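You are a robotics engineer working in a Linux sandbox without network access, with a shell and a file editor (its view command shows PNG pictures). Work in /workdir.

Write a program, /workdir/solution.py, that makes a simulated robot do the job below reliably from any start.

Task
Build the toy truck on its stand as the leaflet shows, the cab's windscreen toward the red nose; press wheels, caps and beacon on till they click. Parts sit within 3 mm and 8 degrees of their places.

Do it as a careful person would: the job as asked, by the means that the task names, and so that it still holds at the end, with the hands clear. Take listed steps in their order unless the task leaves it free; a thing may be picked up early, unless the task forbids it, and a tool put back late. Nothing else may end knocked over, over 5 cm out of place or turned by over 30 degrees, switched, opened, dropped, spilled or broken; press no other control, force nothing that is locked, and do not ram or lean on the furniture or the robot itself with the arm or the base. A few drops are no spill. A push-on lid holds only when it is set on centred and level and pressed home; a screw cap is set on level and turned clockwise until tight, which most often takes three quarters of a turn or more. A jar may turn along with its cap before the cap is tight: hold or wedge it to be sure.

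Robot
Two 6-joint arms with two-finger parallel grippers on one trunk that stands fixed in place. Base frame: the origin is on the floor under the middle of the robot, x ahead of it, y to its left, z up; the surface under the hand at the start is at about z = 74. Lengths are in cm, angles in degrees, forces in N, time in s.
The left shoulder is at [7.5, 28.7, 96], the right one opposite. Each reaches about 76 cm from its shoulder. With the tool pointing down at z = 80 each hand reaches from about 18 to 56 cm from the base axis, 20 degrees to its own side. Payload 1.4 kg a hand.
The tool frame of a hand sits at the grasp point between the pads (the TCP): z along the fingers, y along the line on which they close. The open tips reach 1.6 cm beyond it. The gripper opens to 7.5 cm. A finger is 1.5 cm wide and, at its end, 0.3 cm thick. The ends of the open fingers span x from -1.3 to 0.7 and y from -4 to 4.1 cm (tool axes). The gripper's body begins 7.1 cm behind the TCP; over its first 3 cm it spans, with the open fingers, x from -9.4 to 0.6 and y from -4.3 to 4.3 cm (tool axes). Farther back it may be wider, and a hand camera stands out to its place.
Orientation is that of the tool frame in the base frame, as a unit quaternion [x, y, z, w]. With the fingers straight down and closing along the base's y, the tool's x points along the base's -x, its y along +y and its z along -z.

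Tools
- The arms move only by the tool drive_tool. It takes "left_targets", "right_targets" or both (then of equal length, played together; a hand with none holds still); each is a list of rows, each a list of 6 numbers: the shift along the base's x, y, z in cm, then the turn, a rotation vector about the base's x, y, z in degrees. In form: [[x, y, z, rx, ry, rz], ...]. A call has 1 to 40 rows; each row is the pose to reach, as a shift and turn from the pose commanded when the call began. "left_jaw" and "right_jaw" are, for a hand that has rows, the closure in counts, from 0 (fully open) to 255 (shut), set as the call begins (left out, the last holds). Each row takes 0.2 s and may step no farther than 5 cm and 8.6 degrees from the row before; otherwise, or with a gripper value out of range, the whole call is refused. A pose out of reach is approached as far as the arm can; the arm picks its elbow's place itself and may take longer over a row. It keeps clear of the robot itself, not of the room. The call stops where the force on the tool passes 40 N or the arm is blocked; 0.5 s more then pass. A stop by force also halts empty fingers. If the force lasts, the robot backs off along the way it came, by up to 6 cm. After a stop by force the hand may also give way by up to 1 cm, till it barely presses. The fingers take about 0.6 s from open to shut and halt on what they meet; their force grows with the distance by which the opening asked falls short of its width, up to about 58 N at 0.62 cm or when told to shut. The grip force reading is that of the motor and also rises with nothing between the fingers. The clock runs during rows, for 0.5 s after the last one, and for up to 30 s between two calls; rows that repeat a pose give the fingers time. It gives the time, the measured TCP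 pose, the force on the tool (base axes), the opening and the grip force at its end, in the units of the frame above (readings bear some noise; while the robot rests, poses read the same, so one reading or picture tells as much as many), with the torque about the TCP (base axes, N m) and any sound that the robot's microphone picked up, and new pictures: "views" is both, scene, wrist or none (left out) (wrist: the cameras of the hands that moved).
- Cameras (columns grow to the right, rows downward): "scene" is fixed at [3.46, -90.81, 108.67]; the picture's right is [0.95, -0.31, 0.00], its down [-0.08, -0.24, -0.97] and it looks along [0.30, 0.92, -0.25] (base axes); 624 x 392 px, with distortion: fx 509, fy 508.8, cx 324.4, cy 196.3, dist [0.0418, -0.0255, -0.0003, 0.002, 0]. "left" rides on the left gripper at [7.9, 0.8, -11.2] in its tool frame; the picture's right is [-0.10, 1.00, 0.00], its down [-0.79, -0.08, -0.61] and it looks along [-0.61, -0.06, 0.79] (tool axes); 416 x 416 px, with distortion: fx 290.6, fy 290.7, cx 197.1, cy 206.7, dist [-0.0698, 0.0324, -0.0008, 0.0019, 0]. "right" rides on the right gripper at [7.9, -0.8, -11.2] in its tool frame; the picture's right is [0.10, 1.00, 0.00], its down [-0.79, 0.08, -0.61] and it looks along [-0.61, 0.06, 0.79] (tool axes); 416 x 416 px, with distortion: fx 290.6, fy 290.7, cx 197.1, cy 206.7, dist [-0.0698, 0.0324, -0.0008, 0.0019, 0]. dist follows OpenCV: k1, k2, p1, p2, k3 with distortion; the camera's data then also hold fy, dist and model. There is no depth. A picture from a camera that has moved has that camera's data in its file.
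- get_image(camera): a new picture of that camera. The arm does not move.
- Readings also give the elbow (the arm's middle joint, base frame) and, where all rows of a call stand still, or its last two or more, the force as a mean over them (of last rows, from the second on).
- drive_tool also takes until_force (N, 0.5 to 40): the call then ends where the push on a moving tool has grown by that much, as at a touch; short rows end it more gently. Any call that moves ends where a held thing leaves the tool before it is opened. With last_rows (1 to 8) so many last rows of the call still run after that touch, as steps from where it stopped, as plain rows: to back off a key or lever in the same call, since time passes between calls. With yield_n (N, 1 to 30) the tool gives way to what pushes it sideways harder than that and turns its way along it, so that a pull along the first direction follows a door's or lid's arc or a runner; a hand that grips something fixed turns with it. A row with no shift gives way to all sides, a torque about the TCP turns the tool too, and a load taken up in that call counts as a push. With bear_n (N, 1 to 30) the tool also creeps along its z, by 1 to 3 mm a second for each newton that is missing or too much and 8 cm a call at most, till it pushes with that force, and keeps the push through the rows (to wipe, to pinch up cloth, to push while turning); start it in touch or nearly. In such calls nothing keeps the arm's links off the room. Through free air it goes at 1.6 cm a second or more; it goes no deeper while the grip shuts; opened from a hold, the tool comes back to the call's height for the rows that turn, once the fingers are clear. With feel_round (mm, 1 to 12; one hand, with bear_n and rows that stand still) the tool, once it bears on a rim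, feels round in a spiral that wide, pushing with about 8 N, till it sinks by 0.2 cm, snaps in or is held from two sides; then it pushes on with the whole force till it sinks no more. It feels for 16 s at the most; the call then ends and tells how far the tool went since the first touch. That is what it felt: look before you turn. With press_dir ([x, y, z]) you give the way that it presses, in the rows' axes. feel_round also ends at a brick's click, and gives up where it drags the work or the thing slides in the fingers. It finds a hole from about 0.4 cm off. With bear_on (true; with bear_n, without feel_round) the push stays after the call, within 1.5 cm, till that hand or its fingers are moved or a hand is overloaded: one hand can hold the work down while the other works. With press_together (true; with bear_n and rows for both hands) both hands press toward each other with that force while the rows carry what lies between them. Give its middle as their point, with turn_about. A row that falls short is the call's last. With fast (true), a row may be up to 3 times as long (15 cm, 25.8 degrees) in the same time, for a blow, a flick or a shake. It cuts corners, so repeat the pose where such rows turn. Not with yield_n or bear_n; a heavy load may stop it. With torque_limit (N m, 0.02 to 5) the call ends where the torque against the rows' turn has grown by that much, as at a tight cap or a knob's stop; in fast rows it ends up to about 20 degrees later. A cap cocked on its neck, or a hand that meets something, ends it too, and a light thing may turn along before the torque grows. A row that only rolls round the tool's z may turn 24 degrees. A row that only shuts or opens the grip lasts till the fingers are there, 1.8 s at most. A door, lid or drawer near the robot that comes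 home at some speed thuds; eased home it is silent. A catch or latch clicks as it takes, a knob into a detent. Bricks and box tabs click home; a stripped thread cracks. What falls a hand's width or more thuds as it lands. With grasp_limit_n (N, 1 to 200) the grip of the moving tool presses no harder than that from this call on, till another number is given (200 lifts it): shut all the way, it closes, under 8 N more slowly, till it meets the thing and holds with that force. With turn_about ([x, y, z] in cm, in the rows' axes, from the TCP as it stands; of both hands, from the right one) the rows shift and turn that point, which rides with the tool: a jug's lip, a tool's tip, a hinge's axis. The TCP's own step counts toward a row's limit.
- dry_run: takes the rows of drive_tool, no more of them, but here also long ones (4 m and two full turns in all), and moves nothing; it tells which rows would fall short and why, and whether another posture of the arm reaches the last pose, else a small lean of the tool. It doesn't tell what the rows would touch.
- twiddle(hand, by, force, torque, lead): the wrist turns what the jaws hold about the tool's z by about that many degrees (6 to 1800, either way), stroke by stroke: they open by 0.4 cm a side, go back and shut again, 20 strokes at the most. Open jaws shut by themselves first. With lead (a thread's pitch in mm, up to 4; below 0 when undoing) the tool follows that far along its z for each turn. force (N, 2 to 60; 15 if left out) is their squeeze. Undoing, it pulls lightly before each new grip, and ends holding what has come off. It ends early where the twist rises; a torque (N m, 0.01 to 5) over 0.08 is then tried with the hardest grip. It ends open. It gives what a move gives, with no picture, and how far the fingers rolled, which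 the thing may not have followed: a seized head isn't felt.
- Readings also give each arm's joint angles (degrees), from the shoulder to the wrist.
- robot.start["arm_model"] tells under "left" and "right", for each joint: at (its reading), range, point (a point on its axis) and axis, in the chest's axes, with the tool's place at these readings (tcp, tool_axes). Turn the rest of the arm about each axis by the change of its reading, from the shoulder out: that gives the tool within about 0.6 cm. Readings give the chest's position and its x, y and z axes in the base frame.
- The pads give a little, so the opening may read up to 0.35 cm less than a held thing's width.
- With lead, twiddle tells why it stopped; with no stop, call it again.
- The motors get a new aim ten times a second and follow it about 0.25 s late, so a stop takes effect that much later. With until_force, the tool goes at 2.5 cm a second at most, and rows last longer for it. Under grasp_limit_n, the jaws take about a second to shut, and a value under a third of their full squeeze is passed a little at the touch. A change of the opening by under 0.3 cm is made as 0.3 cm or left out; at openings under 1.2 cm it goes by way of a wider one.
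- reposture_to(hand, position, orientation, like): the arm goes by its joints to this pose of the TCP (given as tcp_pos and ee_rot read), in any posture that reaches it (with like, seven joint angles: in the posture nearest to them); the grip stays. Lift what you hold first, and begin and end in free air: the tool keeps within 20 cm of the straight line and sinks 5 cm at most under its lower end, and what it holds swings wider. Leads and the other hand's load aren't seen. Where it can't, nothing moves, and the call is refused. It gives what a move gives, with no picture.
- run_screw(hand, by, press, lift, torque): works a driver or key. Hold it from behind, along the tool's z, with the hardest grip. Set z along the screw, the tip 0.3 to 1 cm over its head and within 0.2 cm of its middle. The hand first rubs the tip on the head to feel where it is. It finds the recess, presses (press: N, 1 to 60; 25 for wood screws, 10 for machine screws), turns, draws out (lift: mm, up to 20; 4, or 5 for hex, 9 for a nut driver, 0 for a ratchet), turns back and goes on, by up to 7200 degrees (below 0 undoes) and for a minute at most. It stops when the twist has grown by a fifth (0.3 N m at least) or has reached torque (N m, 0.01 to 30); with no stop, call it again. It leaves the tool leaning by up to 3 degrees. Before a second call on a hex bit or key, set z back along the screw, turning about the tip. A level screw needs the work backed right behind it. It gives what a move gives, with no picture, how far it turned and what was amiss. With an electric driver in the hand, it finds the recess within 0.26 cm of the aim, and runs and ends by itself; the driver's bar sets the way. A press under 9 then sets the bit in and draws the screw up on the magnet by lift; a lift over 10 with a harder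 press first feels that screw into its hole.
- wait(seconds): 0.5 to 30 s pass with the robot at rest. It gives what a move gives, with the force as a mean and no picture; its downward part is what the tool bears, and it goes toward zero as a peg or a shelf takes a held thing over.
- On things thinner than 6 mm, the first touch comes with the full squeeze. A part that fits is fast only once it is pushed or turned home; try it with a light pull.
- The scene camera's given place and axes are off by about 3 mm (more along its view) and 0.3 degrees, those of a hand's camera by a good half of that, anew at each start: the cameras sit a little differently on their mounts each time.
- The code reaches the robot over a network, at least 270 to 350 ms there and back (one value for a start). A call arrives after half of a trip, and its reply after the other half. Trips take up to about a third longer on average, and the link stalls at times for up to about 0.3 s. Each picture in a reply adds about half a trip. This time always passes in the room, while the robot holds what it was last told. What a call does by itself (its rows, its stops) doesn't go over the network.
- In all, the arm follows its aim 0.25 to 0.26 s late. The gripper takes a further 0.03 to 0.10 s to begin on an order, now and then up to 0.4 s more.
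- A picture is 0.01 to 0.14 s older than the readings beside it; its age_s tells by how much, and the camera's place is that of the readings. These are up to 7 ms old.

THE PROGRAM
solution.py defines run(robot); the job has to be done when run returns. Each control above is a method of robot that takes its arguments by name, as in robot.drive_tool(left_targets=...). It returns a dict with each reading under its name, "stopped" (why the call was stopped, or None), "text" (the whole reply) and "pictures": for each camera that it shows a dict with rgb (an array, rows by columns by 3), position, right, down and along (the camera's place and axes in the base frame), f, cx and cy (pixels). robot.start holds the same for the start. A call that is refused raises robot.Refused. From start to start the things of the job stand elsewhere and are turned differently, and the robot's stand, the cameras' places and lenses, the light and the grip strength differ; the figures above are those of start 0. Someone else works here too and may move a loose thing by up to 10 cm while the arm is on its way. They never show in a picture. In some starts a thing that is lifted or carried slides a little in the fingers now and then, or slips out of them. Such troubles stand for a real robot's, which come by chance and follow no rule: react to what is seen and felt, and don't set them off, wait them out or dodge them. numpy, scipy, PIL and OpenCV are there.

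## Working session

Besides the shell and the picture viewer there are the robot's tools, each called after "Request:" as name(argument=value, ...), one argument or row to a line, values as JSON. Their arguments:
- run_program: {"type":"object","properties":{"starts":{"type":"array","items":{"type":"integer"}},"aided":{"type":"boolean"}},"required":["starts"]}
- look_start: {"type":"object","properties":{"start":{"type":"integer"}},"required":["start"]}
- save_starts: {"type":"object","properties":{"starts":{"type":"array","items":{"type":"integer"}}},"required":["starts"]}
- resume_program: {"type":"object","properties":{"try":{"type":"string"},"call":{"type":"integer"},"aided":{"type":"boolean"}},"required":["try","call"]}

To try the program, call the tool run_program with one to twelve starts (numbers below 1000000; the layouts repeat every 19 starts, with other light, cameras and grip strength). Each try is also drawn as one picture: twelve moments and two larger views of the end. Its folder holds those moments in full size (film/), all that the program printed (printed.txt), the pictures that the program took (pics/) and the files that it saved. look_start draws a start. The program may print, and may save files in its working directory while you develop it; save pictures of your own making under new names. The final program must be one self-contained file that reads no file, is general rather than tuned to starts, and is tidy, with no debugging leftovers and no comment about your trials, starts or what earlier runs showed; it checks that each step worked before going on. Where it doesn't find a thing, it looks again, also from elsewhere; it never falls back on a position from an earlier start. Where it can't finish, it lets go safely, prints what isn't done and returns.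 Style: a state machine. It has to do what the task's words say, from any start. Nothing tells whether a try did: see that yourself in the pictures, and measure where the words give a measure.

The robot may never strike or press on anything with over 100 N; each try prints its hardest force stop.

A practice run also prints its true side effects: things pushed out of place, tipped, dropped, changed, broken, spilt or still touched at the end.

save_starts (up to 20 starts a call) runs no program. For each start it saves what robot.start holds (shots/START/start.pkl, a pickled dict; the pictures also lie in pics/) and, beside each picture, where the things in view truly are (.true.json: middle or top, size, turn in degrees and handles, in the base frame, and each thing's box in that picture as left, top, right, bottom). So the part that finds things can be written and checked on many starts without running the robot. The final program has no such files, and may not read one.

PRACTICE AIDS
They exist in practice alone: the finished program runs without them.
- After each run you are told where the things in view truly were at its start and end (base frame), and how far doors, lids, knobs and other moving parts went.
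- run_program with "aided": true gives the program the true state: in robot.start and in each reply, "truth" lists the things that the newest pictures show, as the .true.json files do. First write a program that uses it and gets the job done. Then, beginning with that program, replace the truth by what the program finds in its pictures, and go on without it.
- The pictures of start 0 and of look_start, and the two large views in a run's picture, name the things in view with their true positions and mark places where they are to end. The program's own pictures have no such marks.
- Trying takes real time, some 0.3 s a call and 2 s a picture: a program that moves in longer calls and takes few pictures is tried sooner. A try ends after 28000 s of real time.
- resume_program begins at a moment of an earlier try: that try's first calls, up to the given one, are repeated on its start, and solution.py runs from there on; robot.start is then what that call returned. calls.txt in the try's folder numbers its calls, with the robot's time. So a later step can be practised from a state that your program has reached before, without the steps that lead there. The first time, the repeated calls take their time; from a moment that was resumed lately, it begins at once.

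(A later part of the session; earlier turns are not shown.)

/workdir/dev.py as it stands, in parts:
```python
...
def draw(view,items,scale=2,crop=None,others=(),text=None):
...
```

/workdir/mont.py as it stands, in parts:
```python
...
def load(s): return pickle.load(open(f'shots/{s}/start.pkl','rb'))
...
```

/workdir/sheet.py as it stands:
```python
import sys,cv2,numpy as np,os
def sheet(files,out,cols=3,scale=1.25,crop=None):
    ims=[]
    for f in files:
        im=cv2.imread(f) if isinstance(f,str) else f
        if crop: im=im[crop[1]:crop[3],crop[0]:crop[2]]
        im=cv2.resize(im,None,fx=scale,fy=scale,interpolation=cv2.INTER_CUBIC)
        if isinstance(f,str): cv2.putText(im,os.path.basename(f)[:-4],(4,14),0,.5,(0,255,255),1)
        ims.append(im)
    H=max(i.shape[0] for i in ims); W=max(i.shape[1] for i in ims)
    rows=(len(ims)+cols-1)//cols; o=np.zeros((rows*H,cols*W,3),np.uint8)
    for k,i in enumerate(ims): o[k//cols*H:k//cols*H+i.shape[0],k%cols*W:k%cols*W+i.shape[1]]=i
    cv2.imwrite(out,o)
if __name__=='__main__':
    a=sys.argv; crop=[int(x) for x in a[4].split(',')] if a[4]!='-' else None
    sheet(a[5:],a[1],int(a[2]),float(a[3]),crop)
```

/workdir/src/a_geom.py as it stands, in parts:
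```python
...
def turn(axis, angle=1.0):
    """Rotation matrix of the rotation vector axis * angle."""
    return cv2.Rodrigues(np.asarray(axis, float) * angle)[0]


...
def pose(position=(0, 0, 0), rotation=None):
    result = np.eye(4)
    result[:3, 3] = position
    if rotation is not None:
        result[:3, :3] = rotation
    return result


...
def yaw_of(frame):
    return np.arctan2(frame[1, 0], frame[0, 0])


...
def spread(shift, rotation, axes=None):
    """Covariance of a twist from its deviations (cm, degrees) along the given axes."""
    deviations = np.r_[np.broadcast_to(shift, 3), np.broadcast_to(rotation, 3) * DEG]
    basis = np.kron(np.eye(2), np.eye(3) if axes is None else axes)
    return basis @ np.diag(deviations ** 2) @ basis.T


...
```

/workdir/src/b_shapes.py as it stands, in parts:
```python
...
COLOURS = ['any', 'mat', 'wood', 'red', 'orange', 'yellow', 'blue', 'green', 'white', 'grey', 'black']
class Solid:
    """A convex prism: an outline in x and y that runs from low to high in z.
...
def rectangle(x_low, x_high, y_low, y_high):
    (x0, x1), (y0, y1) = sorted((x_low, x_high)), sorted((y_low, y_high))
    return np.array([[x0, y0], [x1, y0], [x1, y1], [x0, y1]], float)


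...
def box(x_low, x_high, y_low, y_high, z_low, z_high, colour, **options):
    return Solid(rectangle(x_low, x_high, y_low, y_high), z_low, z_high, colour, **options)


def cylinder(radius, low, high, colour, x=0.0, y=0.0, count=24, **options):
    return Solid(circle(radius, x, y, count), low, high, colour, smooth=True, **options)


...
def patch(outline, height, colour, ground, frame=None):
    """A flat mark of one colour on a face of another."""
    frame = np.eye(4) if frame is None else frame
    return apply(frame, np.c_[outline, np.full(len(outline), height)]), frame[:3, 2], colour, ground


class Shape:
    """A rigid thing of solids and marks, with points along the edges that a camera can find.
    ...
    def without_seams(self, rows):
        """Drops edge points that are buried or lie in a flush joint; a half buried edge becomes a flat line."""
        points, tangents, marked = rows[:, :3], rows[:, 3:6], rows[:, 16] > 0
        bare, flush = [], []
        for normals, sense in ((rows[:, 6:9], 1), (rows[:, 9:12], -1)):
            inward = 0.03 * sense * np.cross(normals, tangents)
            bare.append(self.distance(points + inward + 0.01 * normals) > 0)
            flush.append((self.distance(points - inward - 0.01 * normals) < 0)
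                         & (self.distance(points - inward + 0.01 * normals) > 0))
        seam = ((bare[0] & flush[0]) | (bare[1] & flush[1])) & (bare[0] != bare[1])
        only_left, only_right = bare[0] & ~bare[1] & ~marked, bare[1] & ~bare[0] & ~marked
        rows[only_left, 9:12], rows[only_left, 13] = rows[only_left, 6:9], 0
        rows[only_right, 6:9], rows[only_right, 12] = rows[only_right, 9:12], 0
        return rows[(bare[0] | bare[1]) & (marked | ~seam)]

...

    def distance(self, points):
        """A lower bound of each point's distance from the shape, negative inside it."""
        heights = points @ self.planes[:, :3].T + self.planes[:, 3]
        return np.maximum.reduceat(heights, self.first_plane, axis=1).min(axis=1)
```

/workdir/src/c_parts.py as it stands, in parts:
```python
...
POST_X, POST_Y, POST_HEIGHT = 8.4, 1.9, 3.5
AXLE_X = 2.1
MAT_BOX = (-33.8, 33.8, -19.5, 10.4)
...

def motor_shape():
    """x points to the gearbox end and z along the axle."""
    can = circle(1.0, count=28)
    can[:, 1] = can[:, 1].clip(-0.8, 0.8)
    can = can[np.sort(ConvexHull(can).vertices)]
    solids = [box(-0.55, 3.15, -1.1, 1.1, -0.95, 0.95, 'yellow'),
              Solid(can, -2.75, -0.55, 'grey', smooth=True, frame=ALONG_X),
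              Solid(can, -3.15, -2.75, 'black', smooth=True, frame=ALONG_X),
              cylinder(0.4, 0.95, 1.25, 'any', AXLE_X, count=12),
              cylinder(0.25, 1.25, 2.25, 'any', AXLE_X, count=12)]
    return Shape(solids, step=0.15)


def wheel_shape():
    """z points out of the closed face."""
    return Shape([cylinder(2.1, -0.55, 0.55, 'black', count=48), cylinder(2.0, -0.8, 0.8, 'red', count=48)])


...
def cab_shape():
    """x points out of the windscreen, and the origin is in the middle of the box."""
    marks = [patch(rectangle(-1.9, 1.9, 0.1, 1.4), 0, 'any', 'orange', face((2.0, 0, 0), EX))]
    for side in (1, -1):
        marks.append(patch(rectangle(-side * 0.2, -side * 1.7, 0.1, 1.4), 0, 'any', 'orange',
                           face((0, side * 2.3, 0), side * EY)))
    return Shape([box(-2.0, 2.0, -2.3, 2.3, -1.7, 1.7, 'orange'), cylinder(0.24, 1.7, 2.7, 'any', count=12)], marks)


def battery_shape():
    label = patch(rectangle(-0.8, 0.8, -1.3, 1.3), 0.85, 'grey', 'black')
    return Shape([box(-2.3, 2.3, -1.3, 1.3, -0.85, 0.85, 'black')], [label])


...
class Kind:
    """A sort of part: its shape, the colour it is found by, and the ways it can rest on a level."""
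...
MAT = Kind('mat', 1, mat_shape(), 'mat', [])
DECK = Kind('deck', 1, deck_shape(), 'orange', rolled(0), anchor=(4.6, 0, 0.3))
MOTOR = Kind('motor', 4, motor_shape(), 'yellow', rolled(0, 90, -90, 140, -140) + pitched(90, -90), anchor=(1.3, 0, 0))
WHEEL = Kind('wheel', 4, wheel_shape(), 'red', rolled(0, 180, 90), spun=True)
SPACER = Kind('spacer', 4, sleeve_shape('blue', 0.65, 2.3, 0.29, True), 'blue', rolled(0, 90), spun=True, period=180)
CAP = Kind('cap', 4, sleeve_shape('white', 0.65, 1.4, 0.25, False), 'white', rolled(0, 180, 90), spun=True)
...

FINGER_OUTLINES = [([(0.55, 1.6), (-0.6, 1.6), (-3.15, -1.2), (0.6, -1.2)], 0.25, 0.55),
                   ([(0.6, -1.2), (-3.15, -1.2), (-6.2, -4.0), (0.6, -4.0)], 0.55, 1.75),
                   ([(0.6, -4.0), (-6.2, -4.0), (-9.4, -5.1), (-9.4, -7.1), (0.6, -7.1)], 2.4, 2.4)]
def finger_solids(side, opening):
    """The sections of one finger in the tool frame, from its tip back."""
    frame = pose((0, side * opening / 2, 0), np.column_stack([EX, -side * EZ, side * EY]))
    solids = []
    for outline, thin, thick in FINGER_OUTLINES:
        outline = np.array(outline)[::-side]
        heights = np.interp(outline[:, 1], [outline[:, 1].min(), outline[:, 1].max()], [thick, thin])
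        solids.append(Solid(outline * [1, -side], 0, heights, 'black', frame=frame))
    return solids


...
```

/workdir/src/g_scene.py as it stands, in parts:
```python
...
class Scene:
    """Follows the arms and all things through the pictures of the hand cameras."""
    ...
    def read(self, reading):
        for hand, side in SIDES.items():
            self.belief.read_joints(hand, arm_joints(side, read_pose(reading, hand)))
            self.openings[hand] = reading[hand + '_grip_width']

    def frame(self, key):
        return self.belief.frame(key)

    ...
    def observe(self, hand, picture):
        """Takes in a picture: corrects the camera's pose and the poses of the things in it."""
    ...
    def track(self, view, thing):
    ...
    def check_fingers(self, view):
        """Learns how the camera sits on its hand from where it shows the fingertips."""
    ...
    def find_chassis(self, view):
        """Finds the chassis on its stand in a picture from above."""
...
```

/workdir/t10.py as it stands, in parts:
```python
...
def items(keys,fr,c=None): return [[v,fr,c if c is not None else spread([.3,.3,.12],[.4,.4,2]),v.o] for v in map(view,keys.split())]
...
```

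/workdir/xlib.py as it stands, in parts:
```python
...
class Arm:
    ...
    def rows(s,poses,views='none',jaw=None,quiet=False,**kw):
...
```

View /workdir/v/a.png

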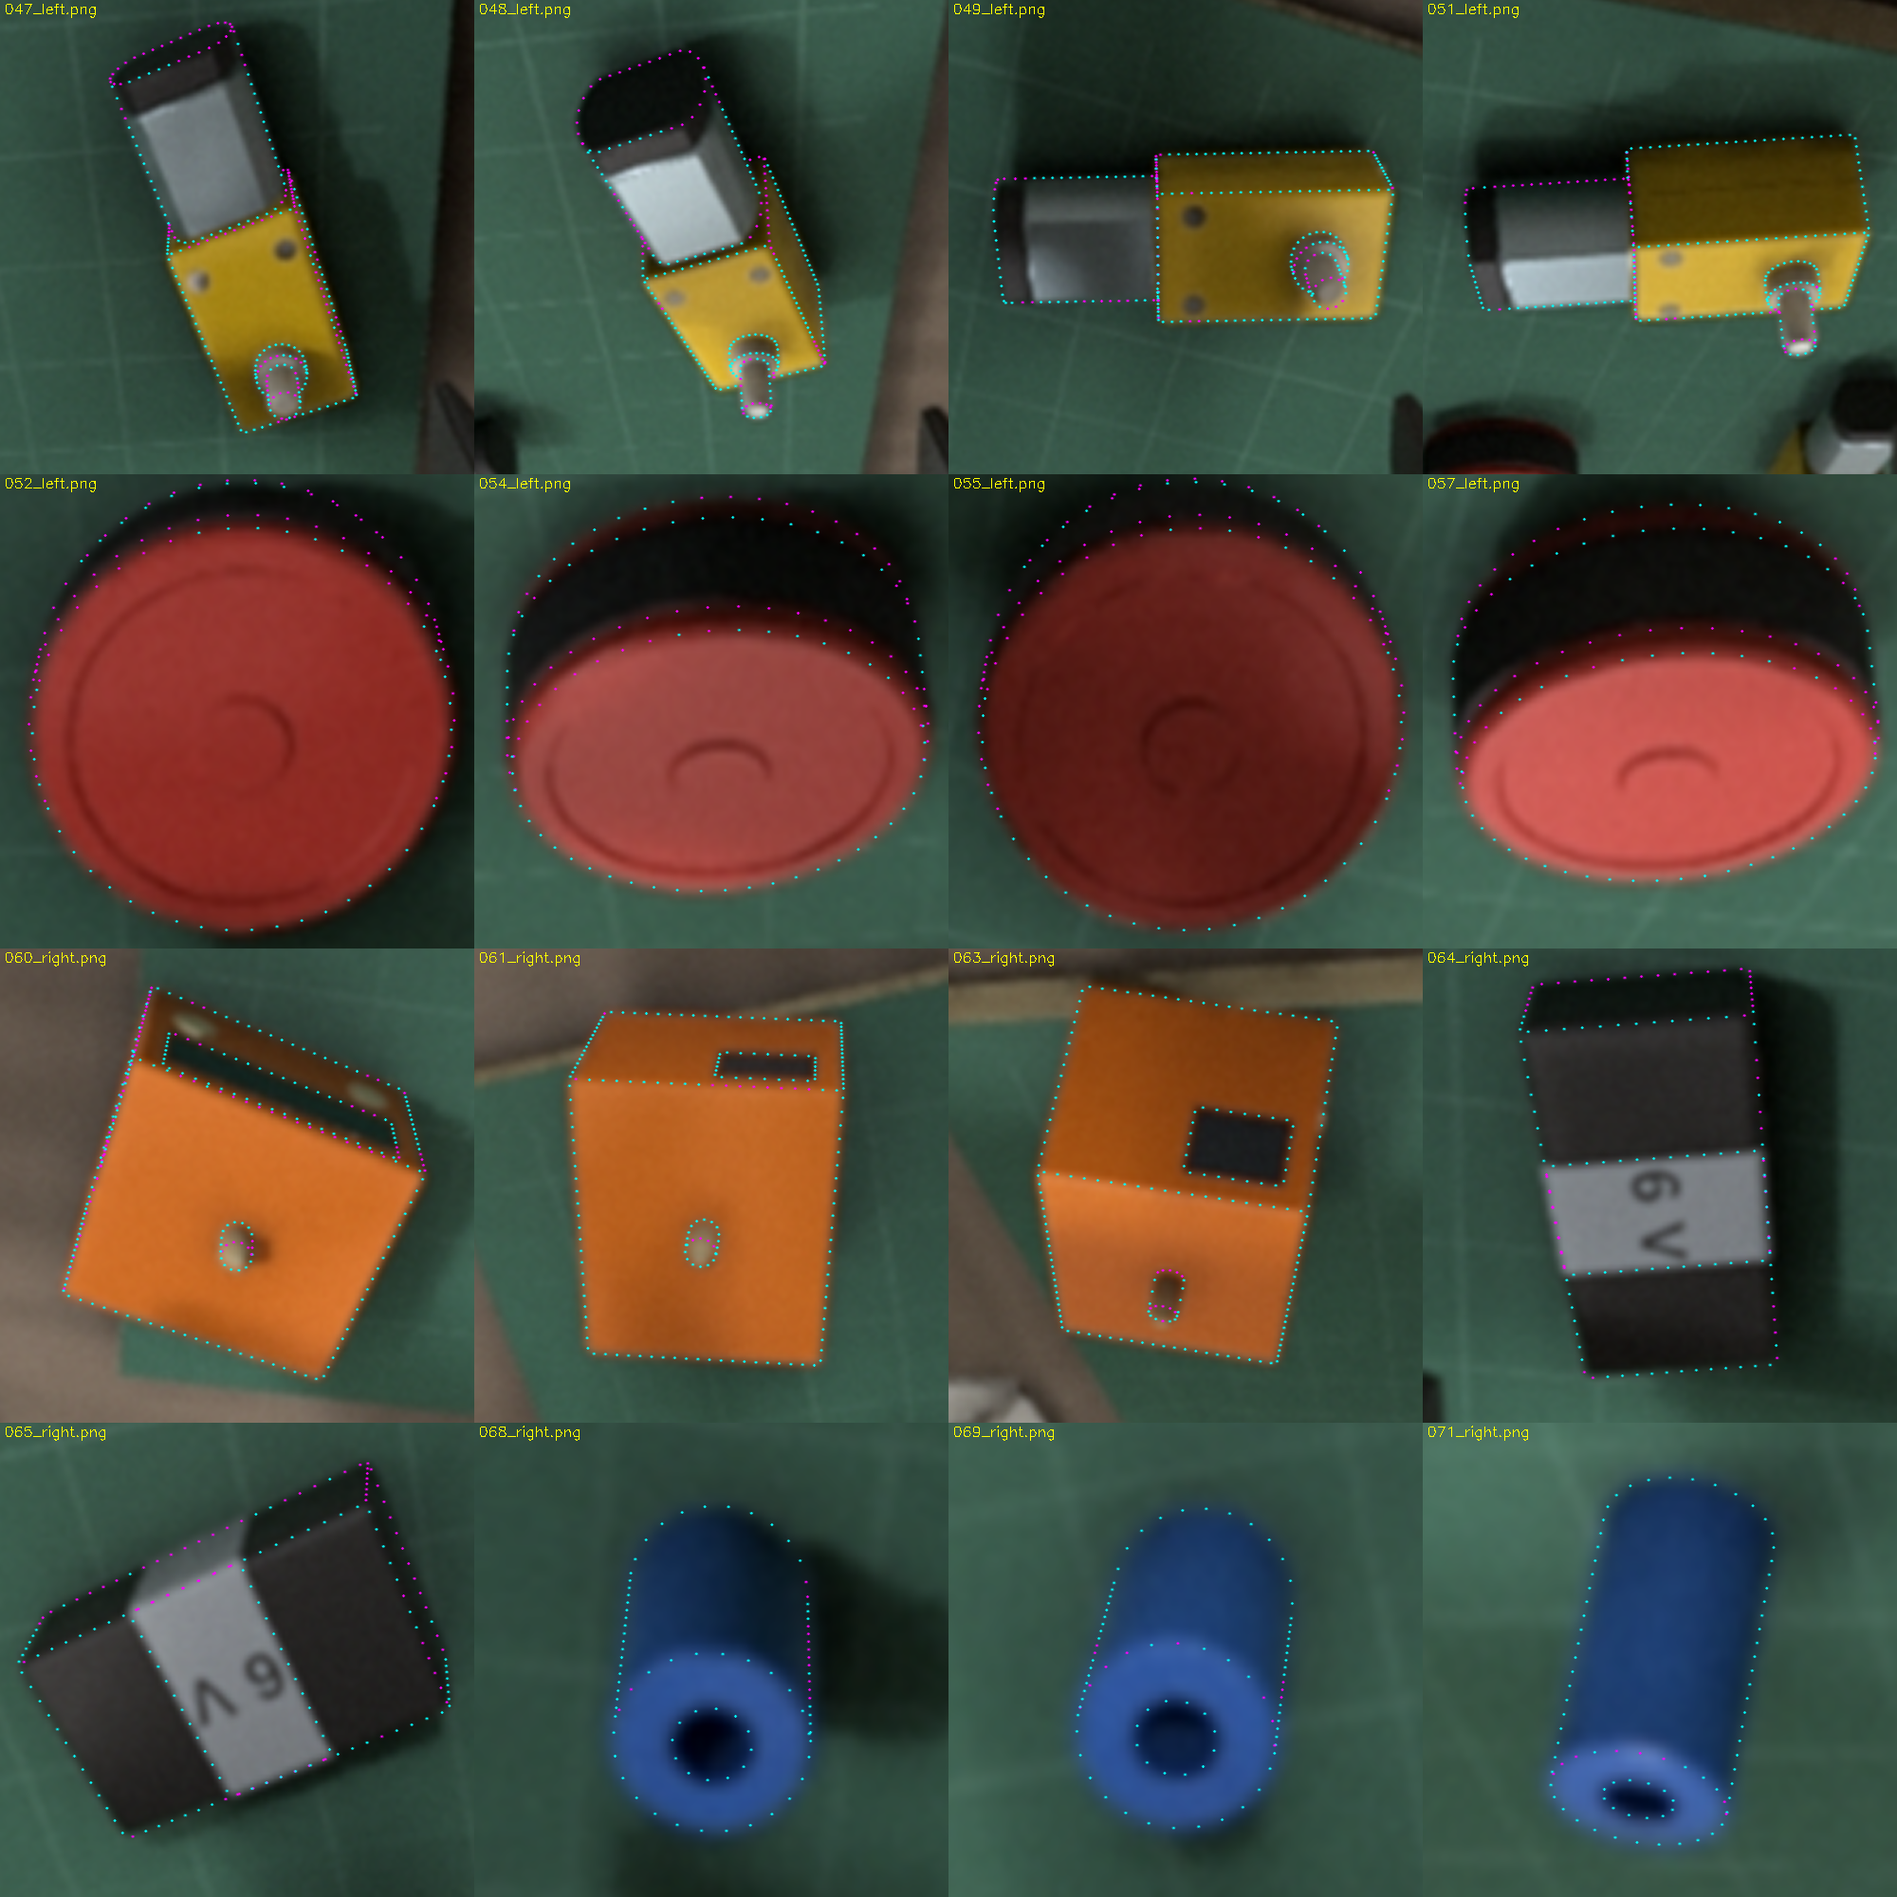

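```bash
cd /workdir; python3 - <<'E'
s=open('src/b_shapes.py').read()
s=s.replace('''        """Drops edge points that are buried or lie in a flush joint; a half buried edge becomes a flat line."""''','''        """Drops edge points that are buried or lie in a plain joint; a half buried edge becomes a flat line."""''')
s=s.replace('''        bare, flush = [], []
        for normals, sense in ((rows[:, 6:9], 1), (rows[:, 9:12], -1)):
''','''        bare, flush = [], []
        colours = np.array([COLOURS.index(solid.colours[0]) for solid in self.solids])
        for normals, sense in ((rows[:, 6:9], 1), (rows[:, 9:12], -1)):
''')
s=s.replace('''            flush.append((self.distance(points - inward - 0.01 * normals) < 0)
                         & (self.distance(points - inward + 0.01 * normals) > 0))
''','''            beyond = self.distances(points - inward - 0.01 * normals)
            flush.append((beyond.min(axis=1) < 0) & (colours[beyond.argmin(axis=1)] == rows[:, 12])
                         & (self.distance(points - inward + 0.01 * normals) > 0))
''')
s=s.replace('''    def distance(self, points):
        """A lower bound of each point's distance from the shape, negative inside it."""
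        heights = points @ self.planes[:, :3].T + self.planes[:, 3]
        return np.maximum.reduceat(heights, self.first_plane, axis=1).min(axis=1)
''','''    def distances(self, points):
        """A lower bound of each point's distance from each solid, negative inside it."""
        return np.maximum.reduceat(points @ self.planes[:, :3].T + self.planes[:, 3], self.first_plane, axis=1)

    def distance(self, points):
        return self.distances(points).min(axis=1)
''')
open('src/b_shapes.py','w').write(s)
s=open('src/c_parts.py').read()
s=s.replace("AXLE_X = 2.1","AXLE_X = 2.06")
s=s.replace("clip(-0.8, 0.8)","clip(-0.72, 0.72)").replace("-1.1, 1.1, -0.95, 0.95, 'yellow'","-1.1, 1.1, -0.93, 0.93, 'yellow'").replace("cylinder(0.4, 0.95, 1.25,","cylinder(0.44, 0.93, 1.33,").replace("cylinder(0.25, 1.25, 2.25,","cylinder(0.26, 1.33, 2.25,")
s=s.replace('''    return Shape([cylinder(2.1, -0.55, 0.55, 'black', count=48), cylinder(2.0, -0.8, 0.8, 'red', count=48)])''','''    return Shape([cylinder(2.1, -0.52, 0.52, 'black', count=48), cylinder(2.03, 0.52, 0.78, 'red', count=48),
                  cylinder(2.03, -0.78, -0.52, 'red', count=48)])''')
s=s.replace("rectangle(-1.9, 1.9, 0.1, 1.4)","rectangle(-1.9, 1.9, 0.1, 1.55)").replace("rectangle(-side * 0.2, -side * 1.7, 0.1, 1.4)","rectangle(-side * 0.1, -side * 1.6, 0.2, 1.4)")
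s=s.replace("-1.7, 1.7, 'orange'), cylinder(0.24, 1.7, 2.7,","-1.8, 1.8, 'orange'), cylinder(0.24, 1.8, 2.55,")
s=s.replace('''    label = patch(rectangle(-0.8, 0.8, -1.3, 1.3), 0.85, 'grey', 'black')
    return Shape([box(-2.3, 2.3, -1.3, 1.3, -0.85, 0.85, 'black')], [label])
''','''    return Shape([box(low, high, -1.3, 1.3, -0.8, 0.8, colour)
                  for low, high, colour in ((-2.3, -0.73, 'black'), (-0.73, 0.73, 'grey'), (0.73, 2.3, 'black'))])
''')
s=s.replace("2.3, 0.29, True","2.3, 0.27, True")
s=s.replace('''[([(0.55, 1.6), (-0.6, 1.6), (-3.15, -1.2), (0.6, -1.2)], 0.25, 0.55),
                   ([(0.6, -1.2), (-3.15, -1.2), (-6.2, -4.0), (0.6, -4.0)], 0.55, 1.75),''','''[([(0.56, 1.6), (-0.64, 1.6), (-2.78, -1.2), (0.6, -1.2)], 0.27, 0.75),
                   ([(0.6, -1.2), (-2.9, -1.2), (-6.2, -4.0), (0.6, -4.0)], 0.75, 1.75),''')
s=s.replace("side * opening / 2, 0)","side * (opening / 2 + 0.03), 0)")
s=s.replace('''def motor_shape():''','''def leaflet_shape():
    """The leaflet on its easel, in the chassis's axes, with the origin at the middle of its foot."""
    lean = pose(rotation=turn(EX, 60 * DEG))
    outline = rectangle(-22, 22, 0, 30.5)
    return Shape([], [patch(outline, 0, 'white', 'any', lean)], step=1.0,
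                 plain=[Solid(outline, -3, -0.02, 'white', frame=lean)])


def motor_shape():''')
s=s.replace("DECK = Kind(","LEAFLET = Kind('leaflet', 1, leaflet_shape(), 'white', [])\nDECK = Kind(")
open('src/c_parts.py','w').write(s)
E
cat > t11.py <<'E'
from dev import *
ims=[]
for s in range(19):
    st=pickle.load(open(f'shots/{s}/start.pkl','rb')); sc=Scene(st); out=[]
    for h in SIDES:
        v=sc.observe(h,st['pictures'][h]); v.name=f'{s}{h}'; ff=sc.check_fingers(v)
        if sc.chassis is None and sc.find_chassis(v):
            lf=sc.add(LEAFLET,pose((-3,15,-3.1)),spread([5,2,.1],[2,.1,5]),sc.chassis); sc.track(v,lf)
        out+=[h,{str(k):(round(float(x.quality),2),int(x.support)) for k,x in v.fits.items()}]
        if s in (1,4,9,13): ims.append(draw(v,[(t.shape,sc.frame(t)) for t in sc.things],1.1))
    if sc.chassis is None: print(s,'none'); continue
    print(s,sc.frame(sc.chassis)[:2,3],round(yaw_of(sc.frame(sc.chassis))/DEG,1),'mat',sc.belief.values[sc.mat][:2,3],'leaf',sc.belief.values[lf][:3,3],round(yaw_of(sc.belief.values[lf])/DEG,1),out)
sheet(ims,'v/a.png',4,1)
E
python3 t11.py
```

```text
0 [44.    -3.786] -90.9 mat [-0.106  0.082] leaf [-1.083 14.105 -3.101] 0.1 ['left', {'mat': (0.71, 80), 'leaflet': (0.98, 32)}, 'right', {'mat': (0.75, 64), 'leaflet': (0.8, 23), 'chassis': (0.51, 215)}]
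1 [ 47.662 -14.322] -89.5 mat [0.222 0.031] leaf [-0.821 12.898 -3.105] 0.8 ['left', {}, 'right', {'mat': (0.84, 95), 'leaflet': (0.91, 34)}]
2 [36.596 -7.165] -91.8 mat [-0.408  0.045] leaf [-2.428 13.841 -3.1  ] -3.2 ['left', {'mat': (0.85, 49), 'leaflet': (0.96, 32)}, 'right', {'mat': (0.89, 56), 'leaflet': (0.92, 37), 'chassis': (0.1, 39)}]
3 [37.826  1.87 ] -89.5 mat [-0.028  0.058] leaf [-2.346 15.198 -3.132] 0.6 ['left', {'mat': (0.64, 41), 'leaflet': (0.99, 30)}, 'right', {'mat': (0.85, 88), 'leaflet': (0.71, 24), 'chassis': (0.59, 246)}]
4 [44.23  -8.314] -89.0 mat [-0.286 -0.004] leaf [-2.655 13.613 -3.103] 1.9 ['left', {'mat': (0.83, 65), 'leaflet': (0.76, 42)}, 'right', {'mat': (0.34, 24), 'leaflet': (0.21, 5), 'chassis': (0.61, 246)}]
5 [54.449  0.656] -91.3 mat [-0.033  0.084] leaf [-3.  15.  -3.1] 0.0 ['left', {}, 'right', {'mat': (0.89, 101), 'leaflet': (0.0, 0)}]
6 none
7 [38.321  2.062] -91.2 mat [-0.298  0.046] leaf [-2.276 14.9   -3.211] -2.7 ['left', {'mat': (0.89, 58), 'leaflet': (0.98, 45)}, 'right', {'mat': (0.94, 63), 'leaflet': (0.82, 40), 'chassis': (0.48, 197)}]
8 [48.508 -3.759] -90.8 mat [-0.198  0.077] leaf [-1.063 13.734 -3.103] 2.8 ['left', {'mat': (0.67, 72), 'leaflet': (0.88, 36)}, 'right', {'mat': (0.96, 52), 'leaflet': (0.48, 1), 'chassis': (0.5, 95)}]
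9 none
10 [42.878 -8.549] -91.7 mat [-0.122  0.075] leaf [ 4.546 14.779 -3.096] 2.0 ['left', {'mat': (0.83, 77), 'leaflet': (0.83, 27)}, 'right', {'mat': (0.94, 71), 'leaflet': (0.96, 23), 'chassis': (0.58, 215)}]
11 [56.843  5.725] -93.8 mat [ 0.209 -0.02 ] leaf [-3.  15.  -3.1] 0.0 ['left', {}, 'right', {'mat': (0.87, 53), 'leaflet': (0.97, 7)}]
12 [48.346 -3.55 ] -90.0 mat [-0.122  0.08 ] leaf [ 3.653 16.104 -3.097] -0.5 ['left', {'mat': (0.78, 70), 'leaflet': (0.97, 20)}, 'right', {'mat': (0.9, 57), 'leaflet': (0.95, 4), 'chassis': (0.52, 99)}]
13 [48.017  5.435] -90.8 mat [-0.144  0.058] leaf [-3.  15.  -3.1] 0.0 ['left', {'mat': (0.85, 53), 'leaflet': (0.51, 3)}, 'right', {'mat': (0.97, 56), 'leaflet': (0.88, 2), 'chassis': (0.57, 59)}]
14 [47.112 -8.852] -90.5 mat [-0.051  0.075] leaf [-3.  15.  -3.1] 0.0 ['left', {'mat': (0.76, 66), 'leaflet': (0.0, 0)}, 'right', {'mat': (0.95, 88), 'leaflet': (0.0, 0), 'chassis': (0.55, 196)}]
15 [48.267 -7.349] -86.7 mat [-0.104  0.077] leaf [ 2.257 15.162 -3.099] -1.1 ['left', {'mat': (0.89, 82), 'leaflet': (0.99, 21)}, 'right', {'mat': (0.95, 82), 'leaflet': (0.97, 26), 'chassis': (0.62, 215)}]
16 [50.357  2.634] -86.8 mat [-0.107  0.143] leaf [-3.  15.  -3.1] 0.0 ['left', {}, 'right', {'mat': (0.92, 59), 'leaflet': (0.99, 7)}]
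17 [52.763 -2.478] -88.3 mat [ 0.105 -0.008] leaf [-3.  15.  -3.1] 0.0 ['left', {}, 'right', {'mat': (0.82, 74), 'leaflet': (0.0, 0)}]
18 [44.131 -8.769] -90.3 mat [-0.165  0.019] leaf [ 0.303 14.182 -2.973] 1.7 ['left', {'mat': (0.84, 94), 'leaflet': (0.96, 32)}, 'right', {'mat': (0.92, 59), 'leaflet': (0.9, 34), 'chassis': (0.65, 259)}]
```

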